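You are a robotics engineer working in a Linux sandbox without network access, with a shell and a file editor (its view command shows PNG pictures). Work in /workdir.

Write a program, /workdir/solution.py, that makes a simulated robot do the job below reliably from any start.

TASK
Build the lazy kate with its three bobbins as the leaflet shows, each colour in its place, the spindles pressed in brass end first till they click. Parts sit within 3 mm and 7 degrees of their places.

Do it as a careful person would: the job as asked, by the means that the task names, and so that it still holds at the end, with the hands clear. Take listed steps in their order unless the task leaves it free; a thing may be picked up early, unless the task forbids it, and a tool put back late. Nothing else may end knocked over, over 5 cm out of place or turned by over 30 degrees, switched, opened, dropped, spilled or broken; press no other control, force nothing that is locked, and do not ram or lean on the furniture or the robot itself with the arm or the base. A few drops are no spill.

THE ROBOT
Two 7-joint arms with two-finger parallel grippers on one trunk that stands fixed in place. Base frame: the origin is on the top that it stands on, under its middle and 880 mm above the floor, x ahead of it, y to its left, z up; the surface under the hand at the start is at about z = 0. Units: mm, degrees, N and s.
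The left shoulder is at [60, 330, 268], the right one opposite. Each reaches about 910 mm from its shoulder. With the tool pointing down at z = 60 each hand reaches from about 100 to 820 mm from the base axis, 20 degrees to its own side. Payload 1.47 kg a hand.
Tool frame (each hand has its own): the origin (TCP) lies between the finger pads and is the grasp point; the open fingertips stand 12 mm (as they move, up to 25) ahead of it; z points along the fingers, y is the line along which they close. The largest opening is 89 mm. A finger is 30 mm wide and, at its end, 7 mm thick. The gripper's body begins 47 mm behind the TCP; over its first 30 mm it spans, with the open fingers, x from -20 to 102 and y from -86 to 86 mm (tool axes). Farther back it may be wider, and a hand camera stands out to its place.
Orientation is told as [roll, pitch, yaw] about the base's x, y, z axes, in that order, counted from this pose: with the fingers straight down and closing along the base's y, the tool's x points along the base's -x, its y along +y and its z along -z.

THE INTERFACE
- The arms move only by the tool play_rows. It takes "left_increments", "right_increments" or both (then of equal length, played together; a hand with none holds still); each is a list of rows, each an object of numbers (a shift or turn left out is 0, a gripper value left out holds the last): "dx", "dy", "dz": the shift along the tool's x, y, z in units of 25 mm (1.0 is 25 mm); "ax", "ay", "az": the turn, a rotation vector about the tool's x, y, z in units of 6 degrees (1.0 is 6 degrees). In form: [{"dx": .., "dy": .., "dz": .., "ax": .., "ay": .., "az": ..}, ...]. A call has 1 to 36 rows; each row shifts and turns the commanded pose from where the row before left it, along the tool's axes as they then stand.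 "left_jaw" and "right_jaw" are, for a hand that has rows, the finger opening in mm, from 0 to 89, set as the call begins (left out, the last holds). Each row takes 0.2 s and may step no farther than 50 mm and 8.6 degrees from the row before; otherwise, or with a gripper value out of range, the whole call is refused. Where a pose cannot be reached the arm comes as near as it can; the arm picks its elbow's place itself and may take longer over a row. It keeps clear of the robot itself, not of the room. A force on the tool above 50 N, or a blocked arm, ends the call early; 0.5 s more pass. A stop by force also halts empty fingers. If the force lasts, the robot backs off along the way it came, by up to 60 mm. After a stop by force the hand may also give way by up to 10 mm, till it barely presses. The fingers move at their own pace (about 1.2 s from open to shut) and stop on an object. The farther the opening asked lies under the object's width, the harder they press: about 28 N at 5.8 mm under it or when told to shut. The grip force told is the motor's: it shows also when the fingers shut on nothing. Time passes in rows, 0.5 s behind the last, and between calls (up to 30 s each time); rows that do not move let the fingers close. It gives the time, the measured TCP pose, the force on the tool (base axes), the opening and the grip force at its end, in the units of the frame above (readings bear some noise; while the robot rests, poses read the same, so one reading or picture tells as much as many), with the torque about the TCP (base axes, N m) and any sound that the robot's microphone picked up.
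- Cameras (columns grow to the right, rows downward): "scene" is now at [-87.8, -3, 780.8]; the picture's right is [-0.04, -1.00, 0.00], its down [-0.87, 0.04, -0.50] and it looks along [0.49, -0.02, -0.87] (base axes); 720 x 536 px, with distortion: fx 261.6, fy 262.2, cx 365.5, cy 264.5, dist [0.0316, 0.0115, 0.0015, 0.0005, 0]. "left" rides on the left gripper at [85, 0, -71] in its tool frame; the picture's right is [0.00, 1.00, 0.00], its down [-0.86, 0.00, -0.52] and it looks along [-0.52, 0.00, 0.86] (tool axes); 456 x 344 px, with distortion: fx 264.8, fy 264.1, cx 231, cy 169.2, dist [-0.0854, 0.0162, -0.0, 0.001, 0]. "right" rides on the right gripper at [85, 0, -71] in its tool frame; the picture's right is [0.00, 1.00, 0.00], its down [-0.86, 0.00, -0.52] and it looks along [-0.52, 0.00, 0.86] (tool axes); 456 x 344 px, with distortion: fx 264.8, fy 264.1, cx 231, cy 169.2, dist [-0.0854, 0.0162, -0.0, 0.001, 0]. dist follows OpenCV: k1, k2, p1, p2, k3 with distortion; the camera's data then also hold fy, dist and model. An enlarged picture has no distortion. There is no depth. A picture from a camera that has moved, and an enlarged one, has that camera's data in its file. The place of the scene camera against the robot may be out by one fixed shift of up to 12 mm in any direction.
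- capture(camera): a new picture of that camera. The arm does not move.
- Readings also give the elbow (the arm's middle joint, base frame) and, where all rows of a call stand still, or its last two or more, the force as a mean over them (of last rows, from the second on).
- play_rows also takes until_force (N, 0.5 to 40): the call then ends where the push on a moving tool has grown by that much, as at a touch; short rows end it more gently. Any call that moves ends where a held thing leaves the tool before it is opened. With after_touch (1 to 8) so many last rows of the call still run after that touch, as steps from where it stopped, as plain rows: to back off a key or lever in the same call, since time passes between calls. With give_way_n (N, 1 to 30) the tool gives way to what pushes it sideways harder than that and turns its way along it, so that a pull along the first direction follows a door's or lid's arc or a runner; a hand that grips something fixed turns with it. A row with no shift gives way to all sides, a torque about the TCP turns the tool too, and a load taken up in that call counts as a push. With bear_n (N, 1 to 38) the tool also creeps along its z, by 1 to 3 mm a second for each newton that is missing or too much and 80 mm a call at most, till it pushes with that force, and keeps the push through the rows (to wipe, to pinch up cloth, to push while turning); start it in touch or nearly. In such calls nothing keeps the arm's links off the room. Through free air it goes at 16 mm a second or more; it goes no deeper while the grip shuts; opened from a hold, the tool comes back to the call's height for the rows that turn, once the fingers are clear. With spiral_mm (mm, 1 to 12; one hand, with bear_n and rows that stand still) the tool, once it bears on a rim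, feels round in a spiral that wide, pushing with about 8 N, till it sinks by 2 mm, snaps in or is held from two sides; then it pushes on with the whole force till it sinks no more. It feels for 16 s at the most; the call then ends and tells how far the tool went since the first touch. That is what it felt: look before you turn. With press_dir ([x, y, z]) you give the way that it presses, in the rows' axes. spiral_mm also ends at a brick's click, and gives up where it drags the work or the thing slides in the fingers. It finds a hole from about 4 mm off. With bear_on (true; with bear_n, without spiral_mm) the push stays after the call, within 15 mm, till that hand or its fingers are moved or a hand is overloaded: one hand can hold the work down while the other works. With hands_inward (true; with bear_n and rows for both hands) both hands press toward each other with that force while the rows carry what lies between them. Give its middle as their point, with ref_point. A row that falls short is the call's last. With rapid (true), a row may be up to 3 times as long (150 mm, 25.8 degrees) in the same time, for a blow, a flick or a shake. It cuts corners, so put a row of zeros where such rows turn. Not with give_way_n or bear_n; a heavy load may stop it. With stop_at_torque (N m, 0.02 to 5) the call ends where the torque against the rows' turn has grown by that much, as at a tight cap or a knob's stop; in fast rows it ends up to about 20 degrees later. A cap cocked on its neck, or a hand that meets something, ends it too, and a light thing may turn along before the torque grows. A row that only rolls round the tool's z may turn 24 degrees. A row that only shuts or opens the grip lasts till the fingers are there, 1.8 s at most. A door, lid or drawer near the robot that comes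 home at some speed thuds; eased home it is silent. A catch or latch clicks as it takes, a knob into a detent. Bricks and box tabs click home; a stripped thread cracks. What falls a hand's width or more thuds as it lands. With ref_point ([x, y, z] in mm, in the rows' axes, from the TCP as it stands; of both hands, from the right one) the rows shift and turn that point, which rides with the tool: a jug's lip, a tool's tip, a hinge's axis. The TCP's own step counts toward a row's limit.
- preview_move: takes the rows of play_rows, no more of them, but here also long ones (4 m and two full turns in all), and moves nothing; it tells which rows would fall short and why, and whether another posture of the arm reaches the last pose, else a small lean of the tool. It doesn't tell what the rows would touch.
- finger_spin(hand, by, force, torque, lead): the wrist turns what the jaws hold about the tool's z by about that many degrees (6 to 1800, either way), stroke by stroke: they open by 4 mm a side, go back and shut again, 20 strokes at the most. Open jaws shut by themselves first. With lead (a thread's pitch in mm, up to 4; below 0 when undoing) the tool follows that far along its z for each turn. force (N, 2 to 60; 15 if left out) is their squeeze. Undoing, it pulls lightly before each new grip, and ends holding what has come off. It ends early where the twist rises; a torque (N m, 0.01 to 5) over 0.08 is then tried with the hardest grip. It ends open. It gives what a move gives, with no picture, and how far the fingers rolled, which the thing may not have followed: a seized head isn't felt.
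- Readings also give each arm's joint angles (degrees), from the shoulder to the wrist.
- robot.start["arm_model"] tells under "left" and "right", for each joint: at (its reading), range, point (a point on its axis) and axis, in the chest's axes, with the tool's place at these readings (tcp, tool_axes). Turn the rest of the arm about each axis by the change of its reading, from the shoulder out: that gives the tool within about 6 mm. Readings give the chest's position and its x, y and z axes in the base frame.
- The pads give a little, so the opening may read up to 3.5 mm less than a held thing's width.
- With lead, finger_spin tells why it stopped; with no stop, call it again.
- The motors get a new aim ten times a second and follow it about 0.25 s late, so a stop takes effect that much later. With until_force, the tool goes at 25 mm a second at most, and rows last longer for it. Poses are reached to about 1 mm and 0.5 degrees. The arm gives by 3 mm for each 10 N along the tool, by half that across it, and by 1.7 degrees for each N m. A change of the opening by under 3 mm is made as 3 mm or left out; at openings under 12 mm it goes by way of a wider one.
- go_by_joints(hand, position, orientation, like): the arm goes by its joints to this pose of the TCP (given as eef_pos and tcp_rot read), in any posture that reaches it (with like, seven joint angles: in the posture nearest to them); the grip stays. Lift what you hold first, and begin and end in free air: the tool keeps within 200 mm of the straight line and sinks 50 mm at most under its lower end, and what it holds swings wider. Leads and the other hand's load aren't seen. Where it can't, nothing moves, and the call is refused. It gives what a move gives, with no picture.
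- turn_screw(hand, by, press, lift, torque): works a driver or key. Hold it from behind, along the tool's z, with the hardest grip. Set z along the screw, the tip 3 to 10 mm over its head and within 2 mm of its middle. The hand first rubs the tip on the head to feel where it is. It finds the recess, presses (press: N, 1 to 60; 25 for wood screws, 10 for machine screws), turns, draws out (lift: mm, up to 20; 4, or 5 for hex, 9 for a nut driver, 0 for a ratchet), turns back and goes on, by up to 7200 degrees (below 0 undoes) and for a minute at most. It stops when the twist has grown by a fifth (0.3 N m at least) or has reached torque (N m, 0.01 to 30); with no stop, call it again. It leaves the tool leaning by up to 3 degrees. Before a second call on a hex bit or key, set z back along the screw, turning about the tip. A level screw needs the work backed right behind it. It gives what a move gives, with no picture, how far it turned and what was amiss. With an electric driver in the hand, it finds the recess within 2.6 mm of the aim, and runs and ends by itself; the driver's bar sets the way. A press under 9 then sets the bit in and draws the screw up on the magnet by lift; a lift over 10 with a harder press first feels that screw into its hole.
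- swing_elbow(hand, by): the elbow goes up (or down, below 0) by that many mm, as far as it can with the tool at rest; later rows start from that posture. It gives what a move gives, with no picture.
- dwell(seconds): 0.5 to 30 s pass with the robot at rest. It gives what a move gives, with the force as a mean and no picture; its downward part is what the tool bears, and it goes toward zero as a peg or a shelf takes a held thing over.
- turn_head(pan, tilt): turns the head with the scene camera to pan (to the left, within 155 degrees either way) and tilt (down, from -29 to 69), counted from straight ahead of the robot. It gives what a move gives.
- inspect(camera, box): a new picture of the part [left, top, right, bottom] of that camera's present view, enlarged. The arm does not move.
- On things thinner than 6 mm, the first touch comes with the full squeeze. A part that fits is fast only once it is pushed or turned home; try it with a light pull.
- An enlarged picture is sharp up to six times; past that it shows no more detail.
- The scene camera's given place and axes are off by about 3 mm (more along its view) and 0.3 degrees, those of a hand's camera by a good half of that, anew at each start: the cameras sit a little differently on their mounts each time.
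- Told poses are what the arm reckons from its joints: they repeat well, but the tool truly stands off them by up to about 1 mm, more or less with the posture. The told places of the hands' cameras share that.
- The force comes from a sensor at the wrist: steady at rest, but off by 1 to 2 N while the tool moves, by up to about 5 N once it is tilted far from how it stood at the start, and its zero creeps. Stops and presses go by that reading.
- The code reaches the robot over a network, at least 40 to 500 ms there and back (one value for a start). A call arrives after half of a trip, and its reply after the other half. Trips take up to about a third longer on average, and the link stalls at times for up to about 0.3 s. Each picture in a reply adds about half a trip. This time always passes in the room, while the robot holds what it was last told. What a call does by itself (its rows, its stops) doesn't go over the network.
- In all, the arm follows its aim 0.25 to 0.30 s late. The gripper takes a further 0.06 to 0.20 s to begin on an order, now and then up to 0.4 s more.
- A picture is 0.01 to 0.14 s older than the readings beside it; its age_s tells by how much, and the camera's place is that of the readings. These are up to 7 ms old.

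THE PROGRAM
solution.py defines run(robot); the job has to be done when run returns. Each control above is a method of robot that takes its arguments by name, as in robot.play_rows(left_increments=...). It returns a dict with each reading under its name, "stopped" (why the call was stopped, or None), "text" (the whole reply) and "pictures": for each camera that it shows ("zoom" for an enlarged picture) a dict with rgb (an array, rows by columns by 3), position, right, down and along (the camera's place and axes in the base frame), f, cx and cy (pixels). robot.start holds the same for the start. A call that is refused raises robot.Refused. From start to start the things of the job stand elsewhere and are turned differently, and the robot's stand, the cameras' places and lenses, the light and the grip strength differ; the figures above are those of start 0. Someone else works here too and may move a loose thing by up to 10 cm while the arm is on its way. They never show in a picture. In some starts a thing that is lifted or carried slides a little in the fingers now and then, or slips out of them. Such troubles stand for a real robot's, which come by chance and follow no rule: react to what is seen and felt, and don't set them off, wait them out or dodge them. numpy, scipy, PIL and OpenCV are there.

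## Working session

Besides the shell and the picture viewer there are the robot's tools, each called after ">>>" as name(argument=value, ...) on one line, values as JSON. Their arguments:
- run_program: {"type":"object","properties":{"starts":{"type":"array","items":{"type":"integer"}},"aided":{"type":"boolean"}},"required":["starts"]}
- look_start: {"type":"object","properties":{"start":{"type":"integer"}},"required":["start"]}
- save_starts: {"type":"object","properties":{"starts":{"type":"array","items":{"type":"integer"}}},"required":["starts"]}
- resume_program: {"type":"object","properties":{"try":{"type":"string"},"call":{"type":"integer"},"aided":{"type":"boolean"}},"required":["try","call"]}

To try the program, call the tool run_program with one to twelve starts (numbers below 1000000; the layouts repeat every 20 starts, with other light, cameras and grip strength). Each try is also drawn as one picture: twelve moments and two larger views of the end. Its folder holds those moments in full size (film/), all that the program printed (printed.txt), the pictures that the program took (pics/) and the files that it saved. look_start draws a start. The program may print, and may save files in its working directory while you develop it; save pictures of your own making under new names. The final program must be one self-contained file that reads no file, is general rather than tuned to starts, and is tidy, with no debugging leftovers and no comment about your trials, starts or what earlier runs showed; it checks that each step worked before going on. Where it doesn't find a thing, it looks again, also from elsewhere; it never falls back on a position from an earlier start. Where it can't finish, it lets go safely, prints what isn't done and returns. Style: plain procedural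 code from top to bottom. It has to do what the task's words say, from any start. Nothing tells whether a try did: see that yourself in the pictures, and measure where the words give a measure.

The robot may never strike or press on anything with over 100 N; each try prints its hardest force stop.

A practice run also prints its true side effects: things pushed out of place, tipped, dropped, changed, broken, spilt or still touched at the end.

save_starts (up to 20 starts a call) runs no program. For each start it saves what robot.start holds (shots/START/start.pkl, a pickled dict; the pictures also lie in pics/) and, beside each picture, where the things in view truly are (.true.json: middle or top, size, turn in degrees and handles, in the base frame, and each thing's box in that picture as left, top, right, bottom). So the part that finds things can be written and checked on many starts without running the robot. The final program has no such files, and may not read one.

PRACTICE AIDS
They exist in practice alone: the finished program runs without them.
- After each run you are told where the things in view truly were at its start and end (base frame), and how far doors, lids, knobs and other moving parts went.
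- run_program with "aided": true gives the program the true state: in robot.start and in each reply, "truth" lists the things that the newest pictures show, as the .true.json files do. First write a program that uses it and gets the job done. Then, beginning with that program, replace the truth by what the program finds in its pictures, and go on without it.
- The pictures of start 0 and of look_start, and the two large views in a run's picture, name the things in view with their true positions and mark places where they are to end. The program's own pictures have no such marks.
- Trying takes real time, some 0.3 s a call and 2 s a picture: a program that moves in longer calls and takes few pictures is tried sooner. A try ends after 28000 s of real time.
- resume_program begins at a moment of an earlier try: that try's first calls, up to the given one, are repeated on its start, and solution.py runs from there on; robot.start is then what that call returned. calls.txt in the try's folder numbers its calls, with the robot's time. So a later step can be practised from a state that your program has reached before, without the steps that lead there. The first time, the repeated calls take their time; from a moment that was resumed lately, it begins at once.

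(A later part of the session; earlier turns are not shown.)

```bash
cd /workdir && ls && ls dev && wc -l dev/p[1-5].py && cat mk.sh && cat dev/p1.py
```

```text
dev
dump.py
dump.txt
m1.png
m2.png
mk.sh
mont.py
pics
runs
shots
solution.py
start0
col.py
e1.py
e2.py
e3.py
e4.py
e5.py
e6.py
e7.py
e8.py
e9.py
ed.py
geo.py
hook.py
lg.sh
lib0.py
p1.py
p2.py
p3.py
p4.py
p5.py
res.py
rl.py
slog.py
t1.py
t2.py
t3.py
t4.py
t5.py
t6.py
t7.py
t8.py
tl.py
u1.py
u2.py
u3.py
u4.py
u5.py
u6.py
x1.py
  171 dev/p1.py
  169 dev/p2.py
  305 dev/p3.py
  245 dev/p4.py
  633 dev/p5.py
 1523 total
#!/bin/bash
cat "$@" > /workdir/solution.py
"""Builds the lazy kate with its three bobbins as the leaflet shows.

The head camera finds the fixtures, the loose parts and the leaflet's colour order.
The hand cameras fit each part's edges before it is taken, while it is held and after
it is put on. Units are mm, degrees and N; a pose is a pair (position, rotation).
"""
import cv2
import numpy as np
from scipy.spatial.transform import Rotation

EYE = np.eye(3)
UP = EYE[2]
NOISE = np.random.default_rng(0).normal(size=(12, 900, 6))
STATE = {}


# ---------------------------------------------------------------- poses

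def turn(axis, degrees):
    return Rotation.from_rotvec(np.multiply(axis, degrees), degrees=True).as_matrix()


def unit(v):
    return v / (np.linalg.norm(v, axis=-1, keepdims=True) + 1e-9)


def compose(a, b):
    return a[0] + a[1] @ b[0], a[1] @ b[1]


def invert(a):
    return -a[1].T @ a[0], a[1].T


def apply(pose, points):
    return pose[0] + np.asarray(points, float) @ pose[1].T


def raised(pose, by):
    return pose[0] + UP * by, pose[1]


def swung(pose, pivot, rotation):
    return pivot + rotation @ (pose[0] - pivot), rotation @ pose[1]


def angle(a, b):
    return np.degrees(np.arccos(np.clip(unit(a) @ unit(b), -1, 1)))


def turn_onto(a, b):
    """The least rotation that takes the direction a to b."""
    return turn(unit(np.cross(a, b)), angle(a, b))


def grid(*axes):
    return np.stack(np.meshgrid(*axes, indexing="ij"), -1).reshape(-1, len(axes)).astype(float)


def span(low, high, step):
    return np.linspace(low, high, int(np.ceil(abs(high - low) / step)) + 1)


# ---------------------------------------------------------------- shapes
# A shape lies about its middle with z up as it is built in. It holds its edges
# (points with tangents), points on its skin, and what tells inside from outside.

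def circle(radius, middle, u=EYE[0], v=EYE[1]):
    a = np.linspace(0, 2 * np.pi, int(12 + 1.3 * radius), endpoint=False)[:, None]
    return np.hstack([middle + radius * (np.cos(a) * u + np.sin(a) * v), np.cos(a) * v - np.sin(a) * u])


def line(a, b, step=4):
    a, b = np.array(a, float), np.array(b, float)
    count = max(int(np.linalg.norm(b - a) / step), 3)
    points = a + (b - a) * (np.arange(count)[:, None] + 0.5) / count
    return np.hstack([points, np.tile(unit(b - a), (count, 1))])


def frame_lines(x, y, z, corner=0, step=4, at=(0, 0, 0)):
    sides = [line([s * x, corner - y, z], [s * x, y - corner, z], step) for s in (-1, 1)]
    sides += [line([corner - x, s * y, z], [x - corner, s * y, z], step) for s in (-1, 1)]
    return np.vstack(sides) + np.r_[at, 0, 0, 0]


def block_skin(low, high, step):
    points = grid(*[span(a, b, step) for a, b in zip(low, high)])
    return points[((points == low) | (points == high)).any(1)]


def lathe(outline, rims, walls=(), bulge=()):
    """A turned part: its outline (r, z), the corners that show as rims, its straight walls, its rounded part."""
    outline = np.array(outline, float)
    section = np.zeros((1700, 400), np.uint8)
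    cv2.fillPoly(section, [np.round(outline * 10 + (0, 850)).astype(np.int32)], 1)
    skin = []
    for a, b in zip(outline, np.roll(outline, -1, 0)):
        for r, z in np.linspace(a, b, int(np.linalg.norm(b - a) / 4) + 1, endpoint=False):
            skin += [(r * np.cos(t), r * np.sin(t), z) for t in span(0, 2 * np.pi, 4 / (r + 1))[1:]]
    return dict(edges=np.vstack([circle(r, UP * z) for r, z in rims]), skin=np.array(skin), walls=walls,
                bulge=np.array([point[:3] for r, z in bulge for point in circle(r, UP * z)]),
                section=cv2.erode(section, np.ones((7, 7), np.uint8)), half=outline[:, 1].max(), step=4)


def block(x, y, low, high, edges, step=4):
    skin = block_skin([-x, -y, low], [x, y, high], step)
    return dict(edges=np.vstack(edges), skin=skin, walls=(), bulge=(), box=([-x, -y, low], [x, y, high]),
                half=-low, step=step)


def make_shapes():
    pad = [(5.8, -4), (15.9, -4), (15.9, 4), (5.8, 4), (4.4, 2.6), (4.4, -2.6)]
    pulley = [(5.8, -8), (28, -8), (28, -4), (24, 0), (28, 4), (28, 8), (12.6, 8), (11.2, 6.6), (11.2, 3),
              (4.4, 3), (4.4, -6.6)]
    disc = [(12.6, -5.5), (28, -5.5), (28, 2.5), (25, 5.5), (4.4, 5.5), (4.4, 0.9), (5.8, -0.5), (11.2, -0.5),
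            (11.2, -4.1)]
    core = [(5.8, -40), (10.9, -40), (10.9, 40), (5.8, 40), (4.4, 38.6), (4.4, -38.6)]
    knob = [(0, -13.5), (7.8, -13.5), (7.8, -8.5), (11.6, -4.1), (11.9, 0.5), (11.6, 5.3), (9.1, 10.5), (4.7, 13.3),
            (0, 13.5)]
    spindle = [(0, -78), (4, -78), (4, 50), (3, 50), (3, 76.5), (1.5, 78), (0, 78)]
    shapes = dict(
        pad=lathe(pad, pad[:4], [(15.9, -4, 4)]),
        pulley=lathe(pulley, pulley[:3] + pulley[4:7] + pulley[8:10], [(28, -8, -4), (28, 4, 8)]),
        disc=lathe(disc, disc[:5] + disc[6:8], [(28, -5.5, 2.5)]),
        core=lathe(core, core, [(10.9, -40, 40)]),
        knob=lathe(knob, [(7.8, -13.5), (3.3, -13.4)], [(7.8, -13.5, -8.5)], knob[2:-1]),
        spindle=lathe(spindle, [(4, -78), (4, -58), (4, 50), (3, 76.5)], [(4, -78, 50), (3, 50, 76.5)]),
        bar=block(12, 105, -5, 5, [frame_lines(12, 105, z, 5) for z in (-5, 5)]
                  + [circle(3.5, [0, y, z]) for y in (-85, 0, 85) for z in (-5, 5)]),
        post=block(7, 10, -58.5, 31.5, [frame_lines(7, 10, z, 0, 2) for z in (-58.5, 31.5)]
                   + [line([x, y, -58], [x, y, 31]) for x in (-7, 7) for y in (-10, 10)]
                   + [circle(r, UP * 45, EYE[1], UP) for r in (9.7, 13.5)]),
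        base=block(62.7, 125, -13, 13, [frame_lines(62.7, 125, 13, 12, 10), frame_lines(7.2, 10.2, 13, 0, 2, MORTISE)]
                   + [circle(4.3, hole + UP * 13) for hole in HOLES], 6),
        rack=block(15, 97.5, -10, 10, [frame_lines(15, 97.5, z, 4, 5) for z in (-10, 10)]),
        board=block(149, 439, -6, 6, [frame_lines(149, 439, 6, 0, 14)], 30),
        leaflet=block(148.5, 210, -0.5, 0.5, [frame_lines(148.5, 210, 0.5, 0, 8)], 10))
    shapes["post"]["skin"] = np.vstack([shapes["post"]["skin"], circle(13.5, UP * 45, EYE[1], UP)[:, :3]])
    for shape in shapes.values():
        shape["size"] = np.linalg.norm(shape["skin"], axis=1).max()
    return shapes


HOLES = np.array([[20, 85, 0], [20, 0, 0], [20, -85, 0]])  # in the base, from left to right
MORTISE = np.array([-43.2, 0, 0])
SHAPES = make_shapes()


def is_inside(shape, points):
    if "box" in shape:
        return ((points > np.add(shape["box"][0], 0.3)) & (points < np.add(shape["box"][1], -0.3))).all(-1)
    column = np.clip(np.hypot(points[..., 0], points[..., 1]) * 10, 0, 399).astype(int)
    return shape["section"][np.clip(points[..., 2] * 10 + 850, 0, 1699).astype(int), column] > 0


def seen_edges(shape, eye):
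    """The shape's edges and outlines that show from the point eye (in its own frame)."""
    edges = [shape["edges"]]
    for radius, low, high in shape["walls"]:
        side = np.arccos(min(radius / (np.hypot(*eye[:2]) + 1e-6), 1))
        for a in np.arctan2(eye[1], eye[0]) + np.array([-side, side]):
            x, y = radius * np.cos(a), radius * np.sin(a)
            edges.append(line([x, y, low], [x, y, high], 3))
    if len(shape["bulge"]):
        u, rays = unit(np.cross(eye, [0.31, 0.95, 0.02])), shape["bulge"] - eye
        flat = np.c_[rays @ u, rays @ np.cross(unit(eye), u)] / (rays @ unit(eye))[:, None]
        corners = shape["bulge"][cv2.convexHull(np.float32(1000 * flat), returnPoints=False).ravel()]
        edges += [line(a, b) for a, b in zip(corners, np.roll(corners, -1, 0))]
    edges = np.vstack(edges)
    rays = edges[:, None, :3] + unit(eye - edges[:, :3])[:, None] * np.geomspace(0.6, 90, 40)[:, None]
    return edges[~is_inside(shape, rays).any(1)]
```

```bash
cd /workdir && cat dev/p2.py
```

```text
# ---------------------------------------------------------------- pictures
# Colours as log red/green, log blue/green and log brightness, against the board's grey.

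COLOURS = dict(
    board=[(0, 0, 0.1), (0, 0, -0.4)],
    table=[(-0.38, -0.08, 0.22), (-0.22, -0.06, 0.45), (-0.44, -0.09, -0.1)],
    cream=[(0.08, -0.16, 0.5), (0.08, -0.17, 0.1)],
    paper=[(0.02, -0.05, 0.45)],
    wood=[(0.23, -0.33, 0.2), (0.27, -0.42, -0.1)],
    walnut=[(0.37, -0.33, -0.3), (0.27, -0.2, -0.15), (0.35, -0.3, -0.8)],
    orange=[(0.5, -0.52, 0.2), (0.62, -0.7, -0.2)],
    brass=[(0.3, -0.85, -0.1)],
    purple=[(0.35, 0.48, 0), (0.4, 0.5, -0.5), (0.2, 0.3, 0.2)],
    teal=[(-0.58, -0.02, -0.05), (-0.85, -0.04, -0.5), (-0.42, 0, -0.2)],
    black=[(0, 0, -1.3)])
SWATCHES = np.array([c for tones in COLOURS.values() for c in tones], np.float32)
SWATCH_NAMES = np.array([name for name, tones in COLOURS.items() for _ in tones])


def log_colour(rgb):
    r, g, b = cv2.split(np.log(rgb.astype(np.float32) + 8))
    return cv2.merge([r - g, b - g, (r + g + b) / 3])


def make_view(picture, pose, camera):
    """A picture with its camera, and maps of how clearly an edge runs in which direction."""
    lens = np.array([[picture["f"], 0, picture["cx"]], [0, picture["f"], picture["cy"]], [0, 0, 1]])
    image = cv2.GaussianBlur(picture["rgb"].astype(np.float32), (0, 0), 1)
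    weighted = log_colour(image + 12) * np.float32([1.5, 1.5, 1])
    gx, gy = cv2.Sobel(weighted, -1, 1, 0, scale=1 / 8), cv2.Sobel(weighted, -1, 0, 1, scale=1 / 8)
    xx, yy, xy = (gx * gx).sum(2), (gy * gy).sum(2), (gx * gy).sum(2)
    level = cv2.dilate(xx + yy, np.ones((5, 5), np.uint8)) + 6 * np.median(xx + yy) + 0.006 ** 2
    return dict(camera=camera, told=pose, lens=lens, colour=log_colour(image),
                edges={0: cv2.merge([(xx - yy) / level, 2 * xy / level])})


def camera_pose(view):
    position, axes = compose(view["told"], STATE["mount_error"][view["camera"]])
    return position + STATE["bias"][view["camera"]], axes


def project(view, points):
    position, axes = invert(camera_pose(view))
    u, v, depth = cv2.split(cv2.transform(np.float32(points).reshape(1, -1, 3), view["lens"] @ np.c_[axes, position]))
    depth = np.maximum(depth, 1)
    return cv2.merge([u / depth, v / depth]).reshape(*np.shape(points)[:-1], 2)


def on_level(view, pixels, z):
    """Where the rays of these pixels meet the height z."""
    position, axes = camera_pose(view)
    rays = np.c_[pixels, np.ones(len(pixels))] @ np.linalg.inv(view["lens"]).T @ axes.T
    return position + rays * ((z - position[2]) / np.minimum(rays[:, 2], -1e-3))[:, None]


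def pixels_per_mm(view, point):
    return view["lens"][0, 0] / np.linalg.norm(point - camera_pose(view)[0])


def sample(image, pixels):
    return cv2.remap(image, np.float32(pixels), None, cv2.INTER_LINEAR)


def in_picture(view, pixels):
    height, width = view["colour"].shape[:2]
    u, v = pixels[..., 0], pixels[..., 1]
    return (u > 1) & (v > 1) & (u < width - 2) & (v < height - 5)


def set_grey(view):
    """Takes the grey of the board, which fills most of the room before the robot, as the camera's neutral colour."""
    pixels = grid(*[range(0, size, 4) for size in view["colour"].shape[1::-1]])
    colour = view["colour"][pixels[:, 1].astype(int), pixels[:, 0].astype(int)]
    near = (abs(on_level(view, pixels, 0)[:, :2] - (330, 0)) < (170, 450)).all(1) & (colour[:, 2] > 3.8)
    STATE["grey"][view["camera"]] = np.median(colour[near & (abs(colour[:, :2] - (-0.04, 0)) < 0.2).all(1)], 0)


def colour_mask(view, *names):
    if "swatch" not in view:
        colour = (view["colour"] - STATE["grey"][view["camera"]]).astype(np.float32)
        weights = np.float32([1, 1, 0.08])
        view["swatch"] = np.argmin([((colour - s) ** 2) @ weights for s in SWATCHES], 0)
    return np.isin(SWATCH_NAMES, names)[view["swatch"]].astype(np.float32)


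def silhouettes(view, things, grow=2):
    mask = np.zeros(view["colour"].shape[:2], np.uint8)
    for thing in things:
        pixels = project(view, apply(thing["pose"], SHAPES[thing["kind"]]["skin"]))
        hull = cv2.convexHull(np.clip(pixels, -3000, 3000).round().astype(np.int32))
        cv2.fillPoly(mask, [hull], 1)
        cv2.polylines(mask, [hull], True, 1, 1 + int(2 * grow * pixels_per_mm(view, thing["pose"][0])))
    return mask > 0


# ---------------------------------------------------------------- fitting shapes to pictures

USUAL_EDGES = {kind: len(seen_edges(shape, np.array([250, 150, 500]))) for kind, shape in SHAPES.items()}


def template(view, kind, pose):
    """The points of a shape's visible edges, with the direction that each has in the picture."""
    edges = seen_edges(SHAPES[kind], apply(invert(pose), camera_pose(view)[0]))
    pixels = project(view, apply(pose, edges[:, :3]))
    along = project(view, apply(pose, edges[:, :3] + 0.1 * edges[:, 3:])) - pixels
    double = 2 * np.arctan2(along[:, 1], along[:, 0])
    return edges[:, :3], -np.float32(np.c_[np.cos(double), np.sin(double)]), in_picture(view, pixels)


def edge_score(view, points, directions, blur):
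    """How well each column of points lies on edges of these directions, from -1 to 1."""
    level = int(np.clip(np.log2(max(blur * pixels_per_mm(view, points[0, 0]), 0.5)) + 1, 0, 5))
    if level not in view["edges"]:
        sigma = 2.0 ** (level - 1)
        view["edges"][level] = cv2.GaussianBlur(view["edges"][0], (0, 0), sigma) * np.hypot(1, sigma / 1.3)
    seen = sample(view["edges"][level], project(view, points))
    return (directions[:, 0] @ seen[..., 0] + directions[:, 1] @ seen[..., 1]) / len(points)


def placed_points(positions, rotations, points):
    """Each point (rows) under each pose (columns)."""
    poses = np.dstack([np.broadcast_to(rotations, (len(positions), 3, 3)), positions]).reshape(-1, 4)
    return (np.float32(np.c_[points, np.ones(len(points))]) @ np.float32(poses.T)).reshape(len(points), -1, 3)


def fit(views, kind, pose, spread, axes=EYE, resting=False, stiffness=0.0, pivot=None):
    """The pose near this one that lies best on the pictures' edges, and its score.

    spread is how far it may be off along and about the given axes, which run through its
    middle or the pivot. A resting thing takes its height from what it lies on.
    """
    shape, spread = SHAPES[kind], np.array(spread, float)
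    free = spread > 0
    count = (120, 120, 150, 300, 500, 700, 900)[free.sum()]
    mean, root, best = np.zeros(6), np.diag(spread), pose
    for noise in NOISE:
        trials = mean + noise[:count] @ root.T
        trials[0] = mean
        turns = Rotation.from_rotvec(trials[:, 3:] @ axes.T, degrees=True).as_matrix()
        positions, rotations = swung(pose, pose[0] if pivot is None else pivot, turns)
        positions += trials[:, :3] @ axes.T
        if resting:
            positions[:, 2] = resting_height(kind, positions, rotations, not spread[3:5].any())
        best = positions[0], rotations[0]
        scatter = (positions + rotations @ shape["skin"][0]).std(0).max()
        if scatter < 0.04:
            break
        score = -stiffness * (trials[:, free] ** 2 / spread[free] ** 2).sum(1)
        for view in views:
            points, directions, shown = template(view, kind, best)
            if shown.sum() > 10:
                points = placed_points(positions, rotations, points[shown])
                score = score + edge_score(view, points, directions[shown], max(0.4 * scatter, 0.12)) / len(views)
        elite = trials[np.argsort(score)[-count // 12:]]
        mean = elite.mean(0)
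        values, vectors = np.linalg.eigh(1.3 * np.cov(elite.T) + 0.06 * root @ root.T)
        root = vectors * np.sqrt(np.maximum(values, 0))
    return best, np.mean([match(view, kind, best) for view in views])


def match(view, kind, pose):
    """How well a shape lies on a picture's edges; a pose that explains more of them counts for more."""
    points, directions, shown = template(view, kind, pose)
    if shown.sum() <= 10:
        return 0.0
    score = edge_score(view, apply(pose, points[shown])[:, None], directions[shown], 0.25)[0]
    return score * min(shown.sum() / USUAL_EDGES[kind], 1.3) ** 0.45
```

```bash
cd /workdir && cat dev/p3.py
```

```text
# ---------------------------------------------------------------- the room as a map of heights
# A thing is a dict with its kind, colour and pose.

CELL = 2
CORNER = (-100, -900)
CELLS = (500, 900)
BOARD_TOP = 12


def all_things():
    """Everything known that stands on the board or the table."""
    return [thing for kind, thing in STATE["fixtures"].items() if kind != "board"] + STATE["built"] + STATE["loose"]


def cells_of(points):
    return tuple(np.clip((points[..., i] - CORNER[i]) / CELL + 0.5, 0, CELLS[i] - 1).astype(np.int32) for i in (0, 1))


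def spread_out(heights, by):
    disc = cv2.getStructuringElement(cv2.MORPH_ELLIPSE, (2 * int(abs(by) / CELL) + 1,) * 2)
    return cv2.dilate(heights, disc) if by > 0 else cv2.erode(heights, disc)


def height_map(things):
    heights = np.zeros(CELLS, np.float32)
    for thing in things:
        points = apply(thing["pose"], SHAPES[thing["kind"]]["skin"])
        layer, outline = np.zeros(CELLS, np.float32), np.zeros(CELLS, np.uint8)
        index = cells_of(points)
        np.maximum.at(layer, index, points[:, 2])
        cv2.fillPoly(outline, [cv2.convexHull(np.c_[index[1], index[0]].astype(np.int32))], 1)
        size = int(SHAPES[thing["kind"]]["step"] / CELL) + 3 | 1
        heights = np.maximum(heights, cv2.dilate(layer, np.ones((size, size), np.uint8)) * outline)
    return heights


def lay_floor():
    """The heights that loose parts can lie on."""
    tops = [thing for kind, thing in STATE["fixtures"].items() if kind != "leaflet"]
    STATE["floor"] = spread_out(height_map(tops), -2)


def resting_height(kind, positions, rotations, level):
    """How high a shape's middle lies in each pose: borne by its middle if level, else by any of its skin."""
    skin = SHAPES[kind]["skin"]
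    points = placed_points(positions * 0, rotations, skin[::len(skin) // 160 * 2 + 1])
    return (STATE["floor"][cells_of(np.float32(positions) + points * (0.3 if level else 1))] - points[..., 2]).max(0)


def edging(view):
    """The board's wooden edging in a picture."""
    band = np.zeros(view["colour"].shape[:2], np.uint8)
    if "board" in STATE["fixtures"]:
        pose = STATE["fixtures"]["board"]["pose"]
        for points in (apply(pose, SHAPES["board"]["edges"][:, :3] - UP * depth) for depth in (0, 9)):
            outline = cv2.convexHull(np.clip(project(view, points), -3000, 3000).astype(np.int32))
            cv2.polylines(band, [outline], True, 1, int(14 * pixels_per_mm(view, pose[0])) + 1)
    return band > 0


def map_clutter(views):
    """How high unknown things may stand on each spot: up to where the ground shows behind them."""
    spots = np.c_[grid(range(CELLS[0]), range(CELLS[1])) * CELL + CORNER, STATE["floor"].ravel()]
    heights = np.full(len(spots), np.inf)
    for view in views:
        strange = (colour_mask(view, "board", "table") == 0) & ~silhouettes(view, all_things(), 3) & ~edging(view)
        strange = cv2.morphologyEx(np.float32(strange), cv2.MORPH_OPEN, np.ones((3, 3)))
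        strange = cv2.morphologyEx(strange, cv2.MORPH_CLOSE, np.ones((7, 7)))
        index = np.flatnonzero(in_picture(view, project(view, spots)))
        own, rise = np.full(len(spots), np.inf), 0
        while len(index) and rise < 150:
            own[index] = rise
            u, v = np.clip(project(view, spots[index] + UP * rise), 0, np.array(strange.shape[::-1]) - 1).astype(int).T
            index, rise = index[strange[v, u] > 0], rise + 5
        heights = np.minimum(heights, own)
    heights = np.where(np.isfinite(heights) & (heights > 10), spots[:, 2] + heights - 5, 0)
    STATE["clutter"] = heights.reshape(CELLS).astype(np.float32)


# ---------------------------------------------------------------- finding things

def attitudes(tilts, headings, spins=(0,)):
    """Rotations that lean a shape by each tilt toward each heading."""
    return [turn(UP, heading) @ turn(EYE[1], tilt) @ turn(UP, spin)
            for tilt in tilts for heading in headings for spin in spins]


def around(step, end=360):
    return range(0, end, step)


SQUARE = attitudes([0], range(-15, 16, 3))
FLAT = attitudes([0], [0]) + attitudes([22], around(45))
STEEP = attitudes([45], around(30)) + attitudes([68, 90], around(20))
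OVERTURNED = attitudes([135, 158], around(30)) + attitudes([112], around(20))
WORK_AREA = np.array([[70, -720], [640, 720]])
# For each kind: its colours (None: its own), its usual and its rarer ways of lying, the step of
# the search, and how far its middle may be from the nearest spot of its colour.
LOOKS = dict(
    base=(["walnut"], SQUARE, [], 6, 0),
    board=(["board"], SQUARE, [], 12, 0),
    rack=(["wood"], SQUARE, [], 5, 6),
    leaflet=(["paper", "board", "cream"], attitudes([-61], range(-15, 16, 3)), [], 8, 30),
    spindle=(["brass", "wood", "orange"], attitudes([90], around(3)), attitudes([75, 105], around(3)), 3, 3),
    pad=(["cream", "paper"], FLAT, STEEP, 2.5, 6),
    pulley=(None, FLAT + attitudes([180], [0]), STEEP + OVERTURNED, 3, 6),
    core=(None, FLAT[:1] + attitudes([90], around(8, 180)), attitudes([45, 70], around(10)), 3, 3),
    disc=(None, FLAT + attitudes([180], [0]), STEEP + OVERTURNED, 3, 6),
    bar=(["walnut"], attitudes([0], around(3, 180)), attitudes([10, 25], around(4), [90]), 4, 5),
    knob=(["wood"], FLAT[:1] + attitudes([90], around(20)), attitudes([180], [0]), 2.5, 0),
    post=(["wood"], attitudes([90], around(6), (0, 90)),
          attitudes([0], around(20, 180)) + attitudes([72, 108], around(8)), 4, 3))


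def colour_points(kind):
    """Points of a shape that show its colour."""
    skin = SHAPES[kind]["skin"]
    skin = skin[skin[:, 2] < dict(spindle=-59, post=31).get(kind, np.inf)]
    middle = skin.mean(0)
    return middle + 0.85 * (skin[::len(skin) // 80 * 2 + 1] - middle)


def colour_share(mask, view, points):
    pixels = project(view, points)
    return sample(mask, pixels).sum(0) / np.maximum(in_picture(view, pixels).sum(0), 0.6 * len(points))


def quality(view, thing):
    """How well a thing shows in a picture where it is believed to be, from 0 to about 1."""
    if thing.get("racked"):
        return match(view, thing["kind"], thing["pose"])
    mask = colour_mask(view, *(LOOKS[thing["kind"]][0] or [thing["colour"]]))
    share = colour_share(mask, view, apply(thing["pose"], colour_points(thing["kind"]))[:, None])[0]
    return match(view, thing["kind"], thing["pose"]) * min(1, 0.2 + share / 0.7)


def rough_guesses(view, kind, colour, known, rotations, area=WORK_AREA):
    """Tries the kind in each rotation on every unexplained spot of its colour; the best come first."""
    names, _, _, step, reach = LOOKS[kind]
    mask = colour_mask(view, *(names or [colour]))
    scale = pixels_per_mm(view, on_level(view, np.array([mask.shape[::-1]]) / 2, 0)[0])
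    spots = mask * ~silhouettes(view, known, 1) * ~(edging(view) & (names is not None))
    spots = cv2.morphologyEx(spots, cv2.MORPH_OPEN, np.ones((int(3 * scale) + 1,) * 2))
    spots = cv2.dilate(spots, np.ones((int(2 * reach * scale) + 1,) * 2))
    pixels = grid(*[np.arange(0, size, step * scale) for size in mask.shape[::-1]])
    pixels = pixels[spots[pixels[:, 1].astype(int), pixels[:, 0].astype(int)] > 0]
    ground = on_level(view, pixels, 130 if kind == "leaflet" else 20)[:, :2]
    inside = ((ground > area[0]) & (ground < area[1])).all(1)
    pixels, patches = pixels[inside], (ground[inside] // (30 * step)) @ (1000, 1)
    tinted, guesses = colour_points(kind), []
    for patch in np.unique(patches):
        seeds = pixels[patches == patch]
        for rotation in rotations:
            anchor, level = rotation @ tinted.mean(0), tilt_of(kind, rotation) < 0.5
            positions = on_level(view, seeds, 20) - anchor
            for _ in range(2):
                positions[:, 2] = resting_height(kind, positions, rotation, level)
                positions = on_level(view, seeds, positions[:, 2] + anchor[2]) - anchor
            share = colour_share(mask, view, placed_points(positions, rotation, tinted))
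            if share.max() < 0.35:
                continue
            keep = np.argsort(-share)[:np.clip((share > share.max() - 0.25).sum(), 1, 300)]
            points, directions, shown = template(view, kind, (positions[keep[0]], rotation))
            if shown.sum() > 10:
                points = placed_points(positions[keep], rotation, points)
                score = edge_score(view, points, directions, 0.6 * step) * np.minimum(1, 0.2 + share[keep] / 0.7)
                guesses.append((score.max(), (positions[keep[score.argmax()]], rotation)))
    return sorted(guesses, key=lambda guess: -guess[0])


def levelled(kind, rotation):
    """The nearest way in which a thing would stand or lie on a flat top."""
    if "box" in SHAPES[kind]:
        axis = rotation[:, abs(rotation[2]).argmax()]
    else:
        axis = rotation[:, 2] if abs(rotation[2, 2]) > 0.7 else unit(UP - rotation[2, 2] * rotation[:, 2])
    return turn_onto(axis * np.sign(axis[2]), UP) @ rotation


def tilt_of(kind, rotation):
    """By how much a thing leans from that."""
    return np.degrees(Rotation.from_matrix(levelled(kind, rotation) @ rotation.T).magnitude())


def settle(view, thing, slack):
    """A thing fitted on what it lies on: as on a flat top or, if that fits clearly better, leaning."""
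    kind, pose = thing["kind"], thing["pose"]
    size, options = SHAPES[kind]["size"], []
    swing = 0 if abs(pose[1][2, 2]) > 0.9999 and "box" not in SHAPES[kind] else 60 * slack / size
    if tilt_of(kind, pose[1]) < 0.5:
        pose, _ = fit([view], kind, pose, [slack, slack, 0, 0, 0, swing], resting=True)
        options.append(dict(thing, pose=pose, quality=quality(view, dict(thing, pose=pose))))
    if not options or 0.15 < options[0]["quality"] < 0.6 and kind != "knob":
        lean = min(300 / size, 8)
        pose, _ = fit([view], kind, pose, [slack, slack, 0, lean, lean, swing], resting=True)
        if tilt_of(kind, pose[1]) > 0.8 * lean:
            options.append(dict(thing, pose=pose, quality=quality(view, dict(thing, pose=pose)) - 0.06))
        elif not options:
            return settle(view, dict(thing, pose=(pose[0], levelled(kind, pose[1]))), slack)
    best = max(options, key=lambda option: option["quality"])
    return dict(best, quality=best["quality"] - 0.05 * (best["pose"][1][2, 2] < -0.5))


def candidates(view, kind, colour, known, count, rare=False, area=WORK_AREA):
    """The best guesses for so many things of a kind, each fitted."""
    tried = []
    for score, pose in rough_guesses(view, kind, colour, known, LOOKS[kind][2 if rare else 1], area):
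        near = [other for other in tried if np.linalg.norm(other[0] - pose[0]) < 25]
        if score > 0.12 and len(near) < 3 and len(tried) < 3 + 3 * count:
            tried.append(pose)
    return [settle(view, dict(kind=kind, colour=colour, pose=pose), 0.7 * LOOKS[kind][3]) for pose in tried]


def overlap(a, b):
    """Whether two things would take up the same room."""
    if np.linalg.norm(a["pose"][0] - b["pose"][0]) > SHAPES[a["kind"]]["size"] + SHAPES[b["kind"]]["size"]:
        return False
    return any(is_inside(SHAPES[one["kind"]], apply(compose(invert(one["pose"]), other["pose"]),
                                                    0.8 * SHAPES[other["kind"]]["skin"])).mean() > 0.1
               for one, other in ((a, b), (b, a)))


def is_free(thing, others):
    """Whether a part could be there: not in one of the others, nor in what stood beside the board from the start."""
    return STATE["strangers"][cells_of(thing["pose"][0])] == 0 and not any(overlap(thing, other) for other in others)


def missing_parts():
    """The (kind, colour) pairs of the parts that are neither built in nor known to lie somewhere."""
    missing = list(STATE["parts"])
    for thing in STATE["built"] + STATE["loose"]:
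        missing.remove((thing["kind"], thing["colour"]))
    return missing


def find_parts(views, area=WORK_AREA):
    """Adds to the loose parts those of the missing ones that the pictures show."""
    for rare, least in ((False, 0.45), (False, 0.3), (True, 0.3)):
        found, missing = [], missing_parts()
        for kind, colour in sorted(set(missing), key=str):
            alike = ["leaflet"] + dict(bar=[] if rare else ["base"]).get(kind, ["rack"])
            known = STATE["built"] + STATE["loose"] + STATE["mistaken"] + [STATE["fixtures"][name] for name in alike]
            for view in views:
                found += candidates(view, kind, colour, known, missing.count((kind, colour)), rare, area)
        for thing in sorted(found, key=lambda one: -one["quality"]):
            if thing["quality"] > least and (thing["kind"], thing["colour"]) in missing_parts():
                if is_free(thing, all_things() + STATE["mistaken"]):
                    STATE["loose"].append(thing)


def find_racked(views):
    """Adds those of the missing spindles, and the post, that stand in the rack."""
    rack = STATE["fixtures"]["rack"]["pose"]
    for kind in ("post", "spindle"):
        slots = apply(rack, [[0, y, SHAPES[kind]["half"] - 6] for y in span(-90, 90, 1.5)])
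        scores = np.zeros((len(views), len(slots)))
        for row, view in zip(scores, views):
            for part in np.array_split(np.arange(len(slots)), 6):
                points, directions, _ = template(view, kind, (slots[part].mean(0), rack[1]))
                row[part] = edge_score(view, placed_points(slots[part], rack[1], points), directions, 1)
        for _ in range(missing_parts().count((kind, None))):
            for thing in STATE["loose"] + STATE["mistaken"]:
                scores[:, np.linalg.norm(slots - thing["pose"][0], axis=1) < 36] = -1
            view, slot = np.unravel_index(scores.argmax(), scores.shape)
            pose, score = fit([views[view]], kind, (slots[slot], rack[1]), [0.7, 1, 0, 0.5, 0, 0], rack[1], stiffness=0.005)
            if score > 0.25:
                STATE["loose"].append(dict(kind=kind, colour=None, pose=pose, quality=score, racked=True))


def find_fixtures(view):
    """Finds the base, the board under it, the rack and the leaflet behind them; tells whether all are there."""
    fixtures = STATE["fixtures"] = {}
    STATE["floor"] = np.full(CELLS, BOARD_TOP, np.float32)
    area = WORK_AREA
    for kind in ("base", "board", "rack", "leaflet"):
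        step, found = LOOKS[kind][3], []
        if kind == "board":
            base = fixtures["base"]["pose"]
            guesses = [(apply(base, [x, 0, -19]), base[1]) for x in (60, 75, 90)]
        else:
            guesses = [pose for _, pose in rough_guesses(view, kind, None, all_things(), LOOKS[kind][1], area)[:4]]
        for pose in guesses:
            spread = np.array([step, step, 0, 0, 0, 1.5])
            pose, _ = fit([view], kind, pose, spread, resting=kind == "leaflet")
            pose, _ = fit([view], kind, pose, spread / 4, resting=kind == "leaflet")
            found.append(dict(kind=kind, colour=None, pose=pose))
        fixtures[kind] = max(found, key=lambda thing: quality(view, thing), default=None)
        if not found or quality(view, fixtures[kind]) < 0.15:
            return False
        if kind == "rack":
            lay_floor()
            area = fixtures["board"]["pose"][0][:2] + np.array([[170, -450], [350, 450]])
    return True


def colour_order(view):
    """The bobbins' colours from left to right in the leaflet's picture of the finished kate."""
    panel = grid(span(-140, -72, 1), span(-45, 85, 1), [0.5])
    pixels = project(view, apply(STATE["fixtures"]["leaflet"]["pose"], panel))[None]
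    weights = {colour: sample(colour_mask(view, colour), pixels)[0] for colour in ("teal", "orange", "purple")}
    if min(weight.sum() for weight in weights.values()) < 15:
        return None
    return sorted(weights, key=lambda colour: -np.median(panel[weights[colour] > 0.5, 1]))
```

```bash
cd /workdir && cat dev/p4.py
```

```text
# ---------------------------------------------------------------- the robot

SIDES = dict(left=1, right=-1)
OTHER = dict(left="right", right="left")
FINGERS_DOWN = np.diag([-1.0, 1, -1])
PARKING = dict(left=([330, 400, 340], [47, -44, -37, 128, -25, 90, -161]),
               right=([330, -400, 340], [55, -45, -50, 128, -33, 90, -161]))


class Mishap(Exception):
    """A step didn't work; the text tells what was seen or felt."""


def ask(control, **arguments):
    reply = getattr(STATE["robot"], control)(**arguments)
    if "left_eef_pos" in reply:
        STATE["reading"] = reply
    STATE["heard"] += "".join(row for row in reply["text"].splitlines() if row.startswith("heard"))
    return reply


def reading(hand, name):
    return np.array(STATE["reading"][f"{hand}_{name}"], float)


def tool_rotation(roll, pitch, yaw):
    return Rotation.from_euler("xyz", [roll, pitch, yaw], degrees=True).as_matrix() @ FINGERS_DOWN


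def tool_pose(hand):
    return reading(hand, "eef_pos") + STATE["bias"][hand], tool_rotation(*reading(hand, "tcp_rot"))


def picture_pose(picture):
    axes = np.array([picture["right"], picture["down"], picture["along"]]).T
    return np.array(picture["position"], float), Rotation.from_matrix(axes).as_matrix()


def note_camera(camera):
    """Notes a camera's lens, and its place on its hand or in the room."""
    picture = ask("capture", camera=camera)["pictures"][camera]
    pose = picture_pose(picture)
    STATE["cameras"][camera] = dict(
        f=picture["f"], middle=np.array([picture["cx"], picture["cy"]]), size=np.array(picture["rgb"].shape[1::-1]),
        pose=compose(invert(tool_pose(camera)), pose) if camera in SIDES else pose)


def look(camera, points=None, margin=0):
    """A view of these points with a margin around them, or of all that the camera sees."""
    data = STATE["cameras"][camera]
    low, high = np.zeros(2), data["size"]
    if points is not None:
        seen = apply(invert(compose(tool_pose(camera), data["pose"]) if camera in SIDES else data["pose"]), points)
        depth = np.maximum(seen[:, 2:], 40)
        pixels, border = data["middle"] + data["f"] * seen[:, :2] / depth, data["f"] * margin / depth
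        low, high = np.clip((pixels - border).min(0), 0, high), np.clip((pixels + border).max(0), 0, high)
        size = data["size"] * max(((high - low) / data["size"]).max(), 0.17)
        low = np.clip((low + high - size) / 2, 0, data["size"] - size)
        high = low + size
    picture = ask("inspect", camera=camera, box=[int(round(value)) for value in (*low, *high)])["pictures"]["zoom"]
    return make_view(picture, picture_pose(picture), camera)


def lean_and_yaw(hand, rotation):
    """A tool's lean from upright, as a rotation vector, and its yaw within what the wrist can turn."""
    lean = unit(np.cross(UP, -rotation[:, 2])) * angle(UP, -rotation[:, 2])
    level = turn(lean, -1) @ rotation @ FINGERS_DOWN
    middle = 135 * SIDES[hand]
    return lean, middle + (np.degrees(np.arctan2(level[1, 0], level[0, 0])) - middle + 180) % 360 - 180


def way(hand, start, goal, step):
    """Poses that lead from start to goal, easing in and out, with the longest step as given; gently up and down."""
    (lean, yaw), (end_lean, end_yaw) = lean_and_yaw(hand, start[1]), lean_and_yaw(hand, goal[1])
    turning = np.linalg.norm(end_lean - lean) + abs(end_yaw - yaw)
    length = np.linalg.norm(goal[0] - start[0])
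    if np.linalg.norm((goal[0] - start[0])[:2]) < 0.3 * length:
        step *= 0.55
    count = int(max(1.4 * length / step, turning / 8.3)) + 1
    return [(start[0] + (goal[0] - start[0]) * (t - 0.4 * np.sin(2 * np.pi * t) / (2 * np.pi)),
             turn(lean + (end_lean - lean) * t, 1) @ tool_rotation(0, 0, yaw + (end_yaw - yaw) * t))
            for t in np.arange(1, count + 1) / count]


def rows_along(start, poses):
    steps = [compose(invert(a), b) for a, b in zip([start] + poses, poses)]
    values = [np.r_[shift / 25, Rotation.from_matrix(twist).as_rotvec(degrees=True) / 6] for shift, twist in steps]
    return [dict(zip(("dx", "dy", "dz", "ax", "ay", "az"), row.tolist())) for row in values]


def follow(hand, poses, opening=None, **options):
    """Plays the poses; tells whether the hand went through them without being stopped."""
    if opening is not None:
        options[f"{hand}_jaw"] = float(opening)
    for first in range(0, len(poses), 36):
        part = poses[first:first + 36]
        stopped = ask("play_rows", **{f"{hand}_increments": rows_along(STATE["aim"][hand], part)}, **options)["stopped"]
        STATE["aim"][hand] = tool_pose(hand) if stopped else part[-1]
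        held = STATE["held"][hand]
        if held and ("left the tool" in (stopped or "") or reading(hand, "width") < held["width"] - 6):
            STATE["held"][hand], STATE["aim"][hand] = None, tool_pose(hand)
            raise Mishap(f"the {held['kind']} slipped out of the fingers")
        if stopped:
            return False
    return True


def move(hand, *poses, opening=None, step=45, tolerance=3.5):
    """Moves through free air by way of these poses, and makes up for what is left of the way."""
    STATE["parked"][hand] = False
    for _ in range(4):
        corners = [STATE["aim"][hand], *poses]
        if not follow(hand, [pose for a, b in zip(corners, poses) for pose in way(hand, a, b, step)], opening):
            raise Mishap(f"the {hand} hand was stopped on its way")
        shift, twist = compose(invert(poses[-1]), tool_pose(hand))
        if max(np.linalg.norm(shift), 100 * Rotation.from_matrix(twist).magnitude()) < tolerance:
            return
        STATE["aim"][hand], poses = tool_pose(hand), poses[-1:]
    raise Mishap(f"the {hand} hand didn't reach its place")


def line_up(hand, goal, points, tolerance):
    """Moves to the goal, and edges on till these points of the tool stand right over their places."""
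    move(hand, goal, step=25)
    for _ in range(4):
        misses = (apply(goal, points) - apply(tool_pose(hand), points)) * (1, 1, 0)
        if np.linalg.norm(misses, axis=1).max() < tolerance:
            return
        position, rotation = STATE["aim"][hand]
        yaw = Rotation.from_matrix(goal[1] @ tool_pose(hand)[1].T).as_rotvec(degrees=True)[2] * (len(points) > 1)
        follow(hand, [(position + 0.6 * misses.mean(0), turn(UP, 0.6 * yaw) @ rotation)])


def feel_to(hand, goal, force):
    """Goes slowly and straight to the goal, or till it touches something; tells how much of the way is left."""
    start = STATE["aim"][hand]
    count = int(np.linalg.norm(goal[0] - start[0]) / 5) + 1
    follow(hand, [(position, goal[1]) for position in np.linspace(start[0], goal[0], count + 1)[1:]], until_force=force)
    return (goal[0] - tool_pose(hand)[0]) @ unit(goal[0] - start[0])


def ease_down(hand, depth):
    """Lowers what the hand holds; where it meets a chamfer, the hand pushes slowly and gives way sideways."""
    end, rest = STATE["aim"][hand][0][2] - depth, reading(hand, "contact_force")[2]
    for step, most, force in [(4, depth, 6), (1.4, 9, 24)] * 3 + [(4, depth, 6)]:
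        start = STATE["aim"][hand]
        left = start[0][2] - end
        if left < 3.5:
            return
        free = follow(hand, [raised(start, -by) for by in span(0, min(left, most), step)[1:]],
                      until_force=force, give_way_n=2.5)
        STATE["aim"][hand] = tool_pose(hand)
        if force > 6 and (not free or reading(hand, "contact_force")[2] - rest > 14):
            return


def set_fingers(hand, opening):
    follow(hand, [STATE["aim"][hand]], np.clip(opening, 0, 89))


def let_go(hand):
    STATE["held"][hand] = None
    set_fingers(hand, reading(hand, "width") + 12)


def in_reach(hand, *poses):
    corners = [STATE["aim"][hand], *poses]
    path = [pose for a, b in zip(corners, poses) for pose in way(hand, a, b, 200)[::-4][::-1]]
    return "fall short" not in ask("preview_move", **{f"{hand}_increments": rows_along(corners[0], path)})["text"]


# ---------------------------------------------------------------- keeping clear

def fingertips(opening):
    """How far the fingertips stand ahead of the TCP at this opening."""
    return np.sqrt(55 ** 2 - (opening / 2 - 8.9) ** 2) - 30


def gripper_points(opening, width):
    """Points on a gripper and its wrist, with the room that the fingers sweep from this opening to that width."""
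    tip, knuckle = fingertips(opening), 53 + 0.38 * opening
    outline = np.array([(width / 2 + 4, fingertips(width)), (opening / 2 + 7, tip), (opening / 2 + 15, tip - 13),
                        (opening / 2 + 15, tip - 42), (knuckle, tip - 64), (knuckle, -85), (52, -120)])
    profile = np.vstack([np.linspace(a, b, 6) for a, b in zip(outline, outline[1:])])
    fingers = [(x, side * y, z) for x in span(-15, 15, 5) for side in (-1, 1) for y, z in profile]
    blocks = [((-20, -52, -110), (27, 52, -47), 6), ((-55, -13, -118), (-29, 13, -76), 8),
              ((27, -20, -110), (70, 20, -75), 10), ((70, -24, -85), (102, 24, -50), 8),
              ((-42, -42, -300), (42, 42, -120), 14)]
    return np.vstack([fingers] + [block_skin(*sizes) for sizes in blocks])


def hand_points(hand):
    """The gripper and what it holds, in the tool's frame."""
    held = STATE["held"][hand]
    if not held:
        return gripper_points(reading(hand, "width"), 0)
    return np.vstack([gripper_points(held["width"], held["width"]), apply(held["grip"], SHAPES[held["kind"]]["skin"])])


def known_heights(without=None):
    return np.maximum(STATE["floor"], height_map([thing for thing in all_things() if thing is not without]))


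def lifts(points, poses, *height_maps):
    """For each map, how far each pose has to be raised for these points of the tool to clear it."""
    placed = placed_points(np.array([pose[0] for pose in poses]), np.array([pose[1] for pose in poses]), points)
    index = cells_of(placed)
    return [(heights[index] - placed[..., 2]).max(0) for heights in height_maps]


def route(hand, goal):
    """Corners of a way up, across above everything, and down to the goal."""
    start = STATE["aim"][hand]
    heights = spread_out(np.maximum(np.maximum(known_heights(), STATE["clutter"]), 85), 14)
    across = [(position * (1, 1, 0), rotation) for position, rotation in [start] + way(hand, start, goal, 12)]
    height = lifts(hand_points(hand), across, heights)[0].max() + 15
    return [raised(pose, height - pose[0][2]) for pose in (start, goal) if pose[0][2] < height] + [goal]


def travel(hand, goal, opening=None):
    """Goes along that way; the last of it feelingly, if something unknown may stand there."""
    corners = route(hand, goal)
    doubt = lifts(hand_points(hand), [goal], spread_out(STATE["clutter"], 6))[0][0]
    if doubt <= 0 or len(corners) < 2:
        return move(hand, *corners, opening=opening)
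    move(hand, *corners[:-1], opening=opening)
    if feel_to(hand, goal, 5) > 6:
        raise Mishap(f"the {hand} hand touched something on its way down")


def park(hand):
    """Takes an empty hand up and aside, into a posture from which it reaches well."""
    if STATE["parked"][hand]:
        return
    position, joints = PARKING[hand]
    if STATE["aim"][hand][0][2] < 290:
        move(hand, raised(STATE["aim"][hand], 295 - STATE["aim"][hand][0][2]), tolerance=np.inf)
    try:
        ask("go_by_joints", hand=hand, position=position, orientation=[0, 0, 0], like=joints)
        STATE["aim"][hand] = tool_pose(hand)
    except STATE["robot"].Refused:
        move(hand, (np.array(position, float), FINGERS_DOWN), tolerance=np.inf)
    STATE["parked"][hand] = True
```

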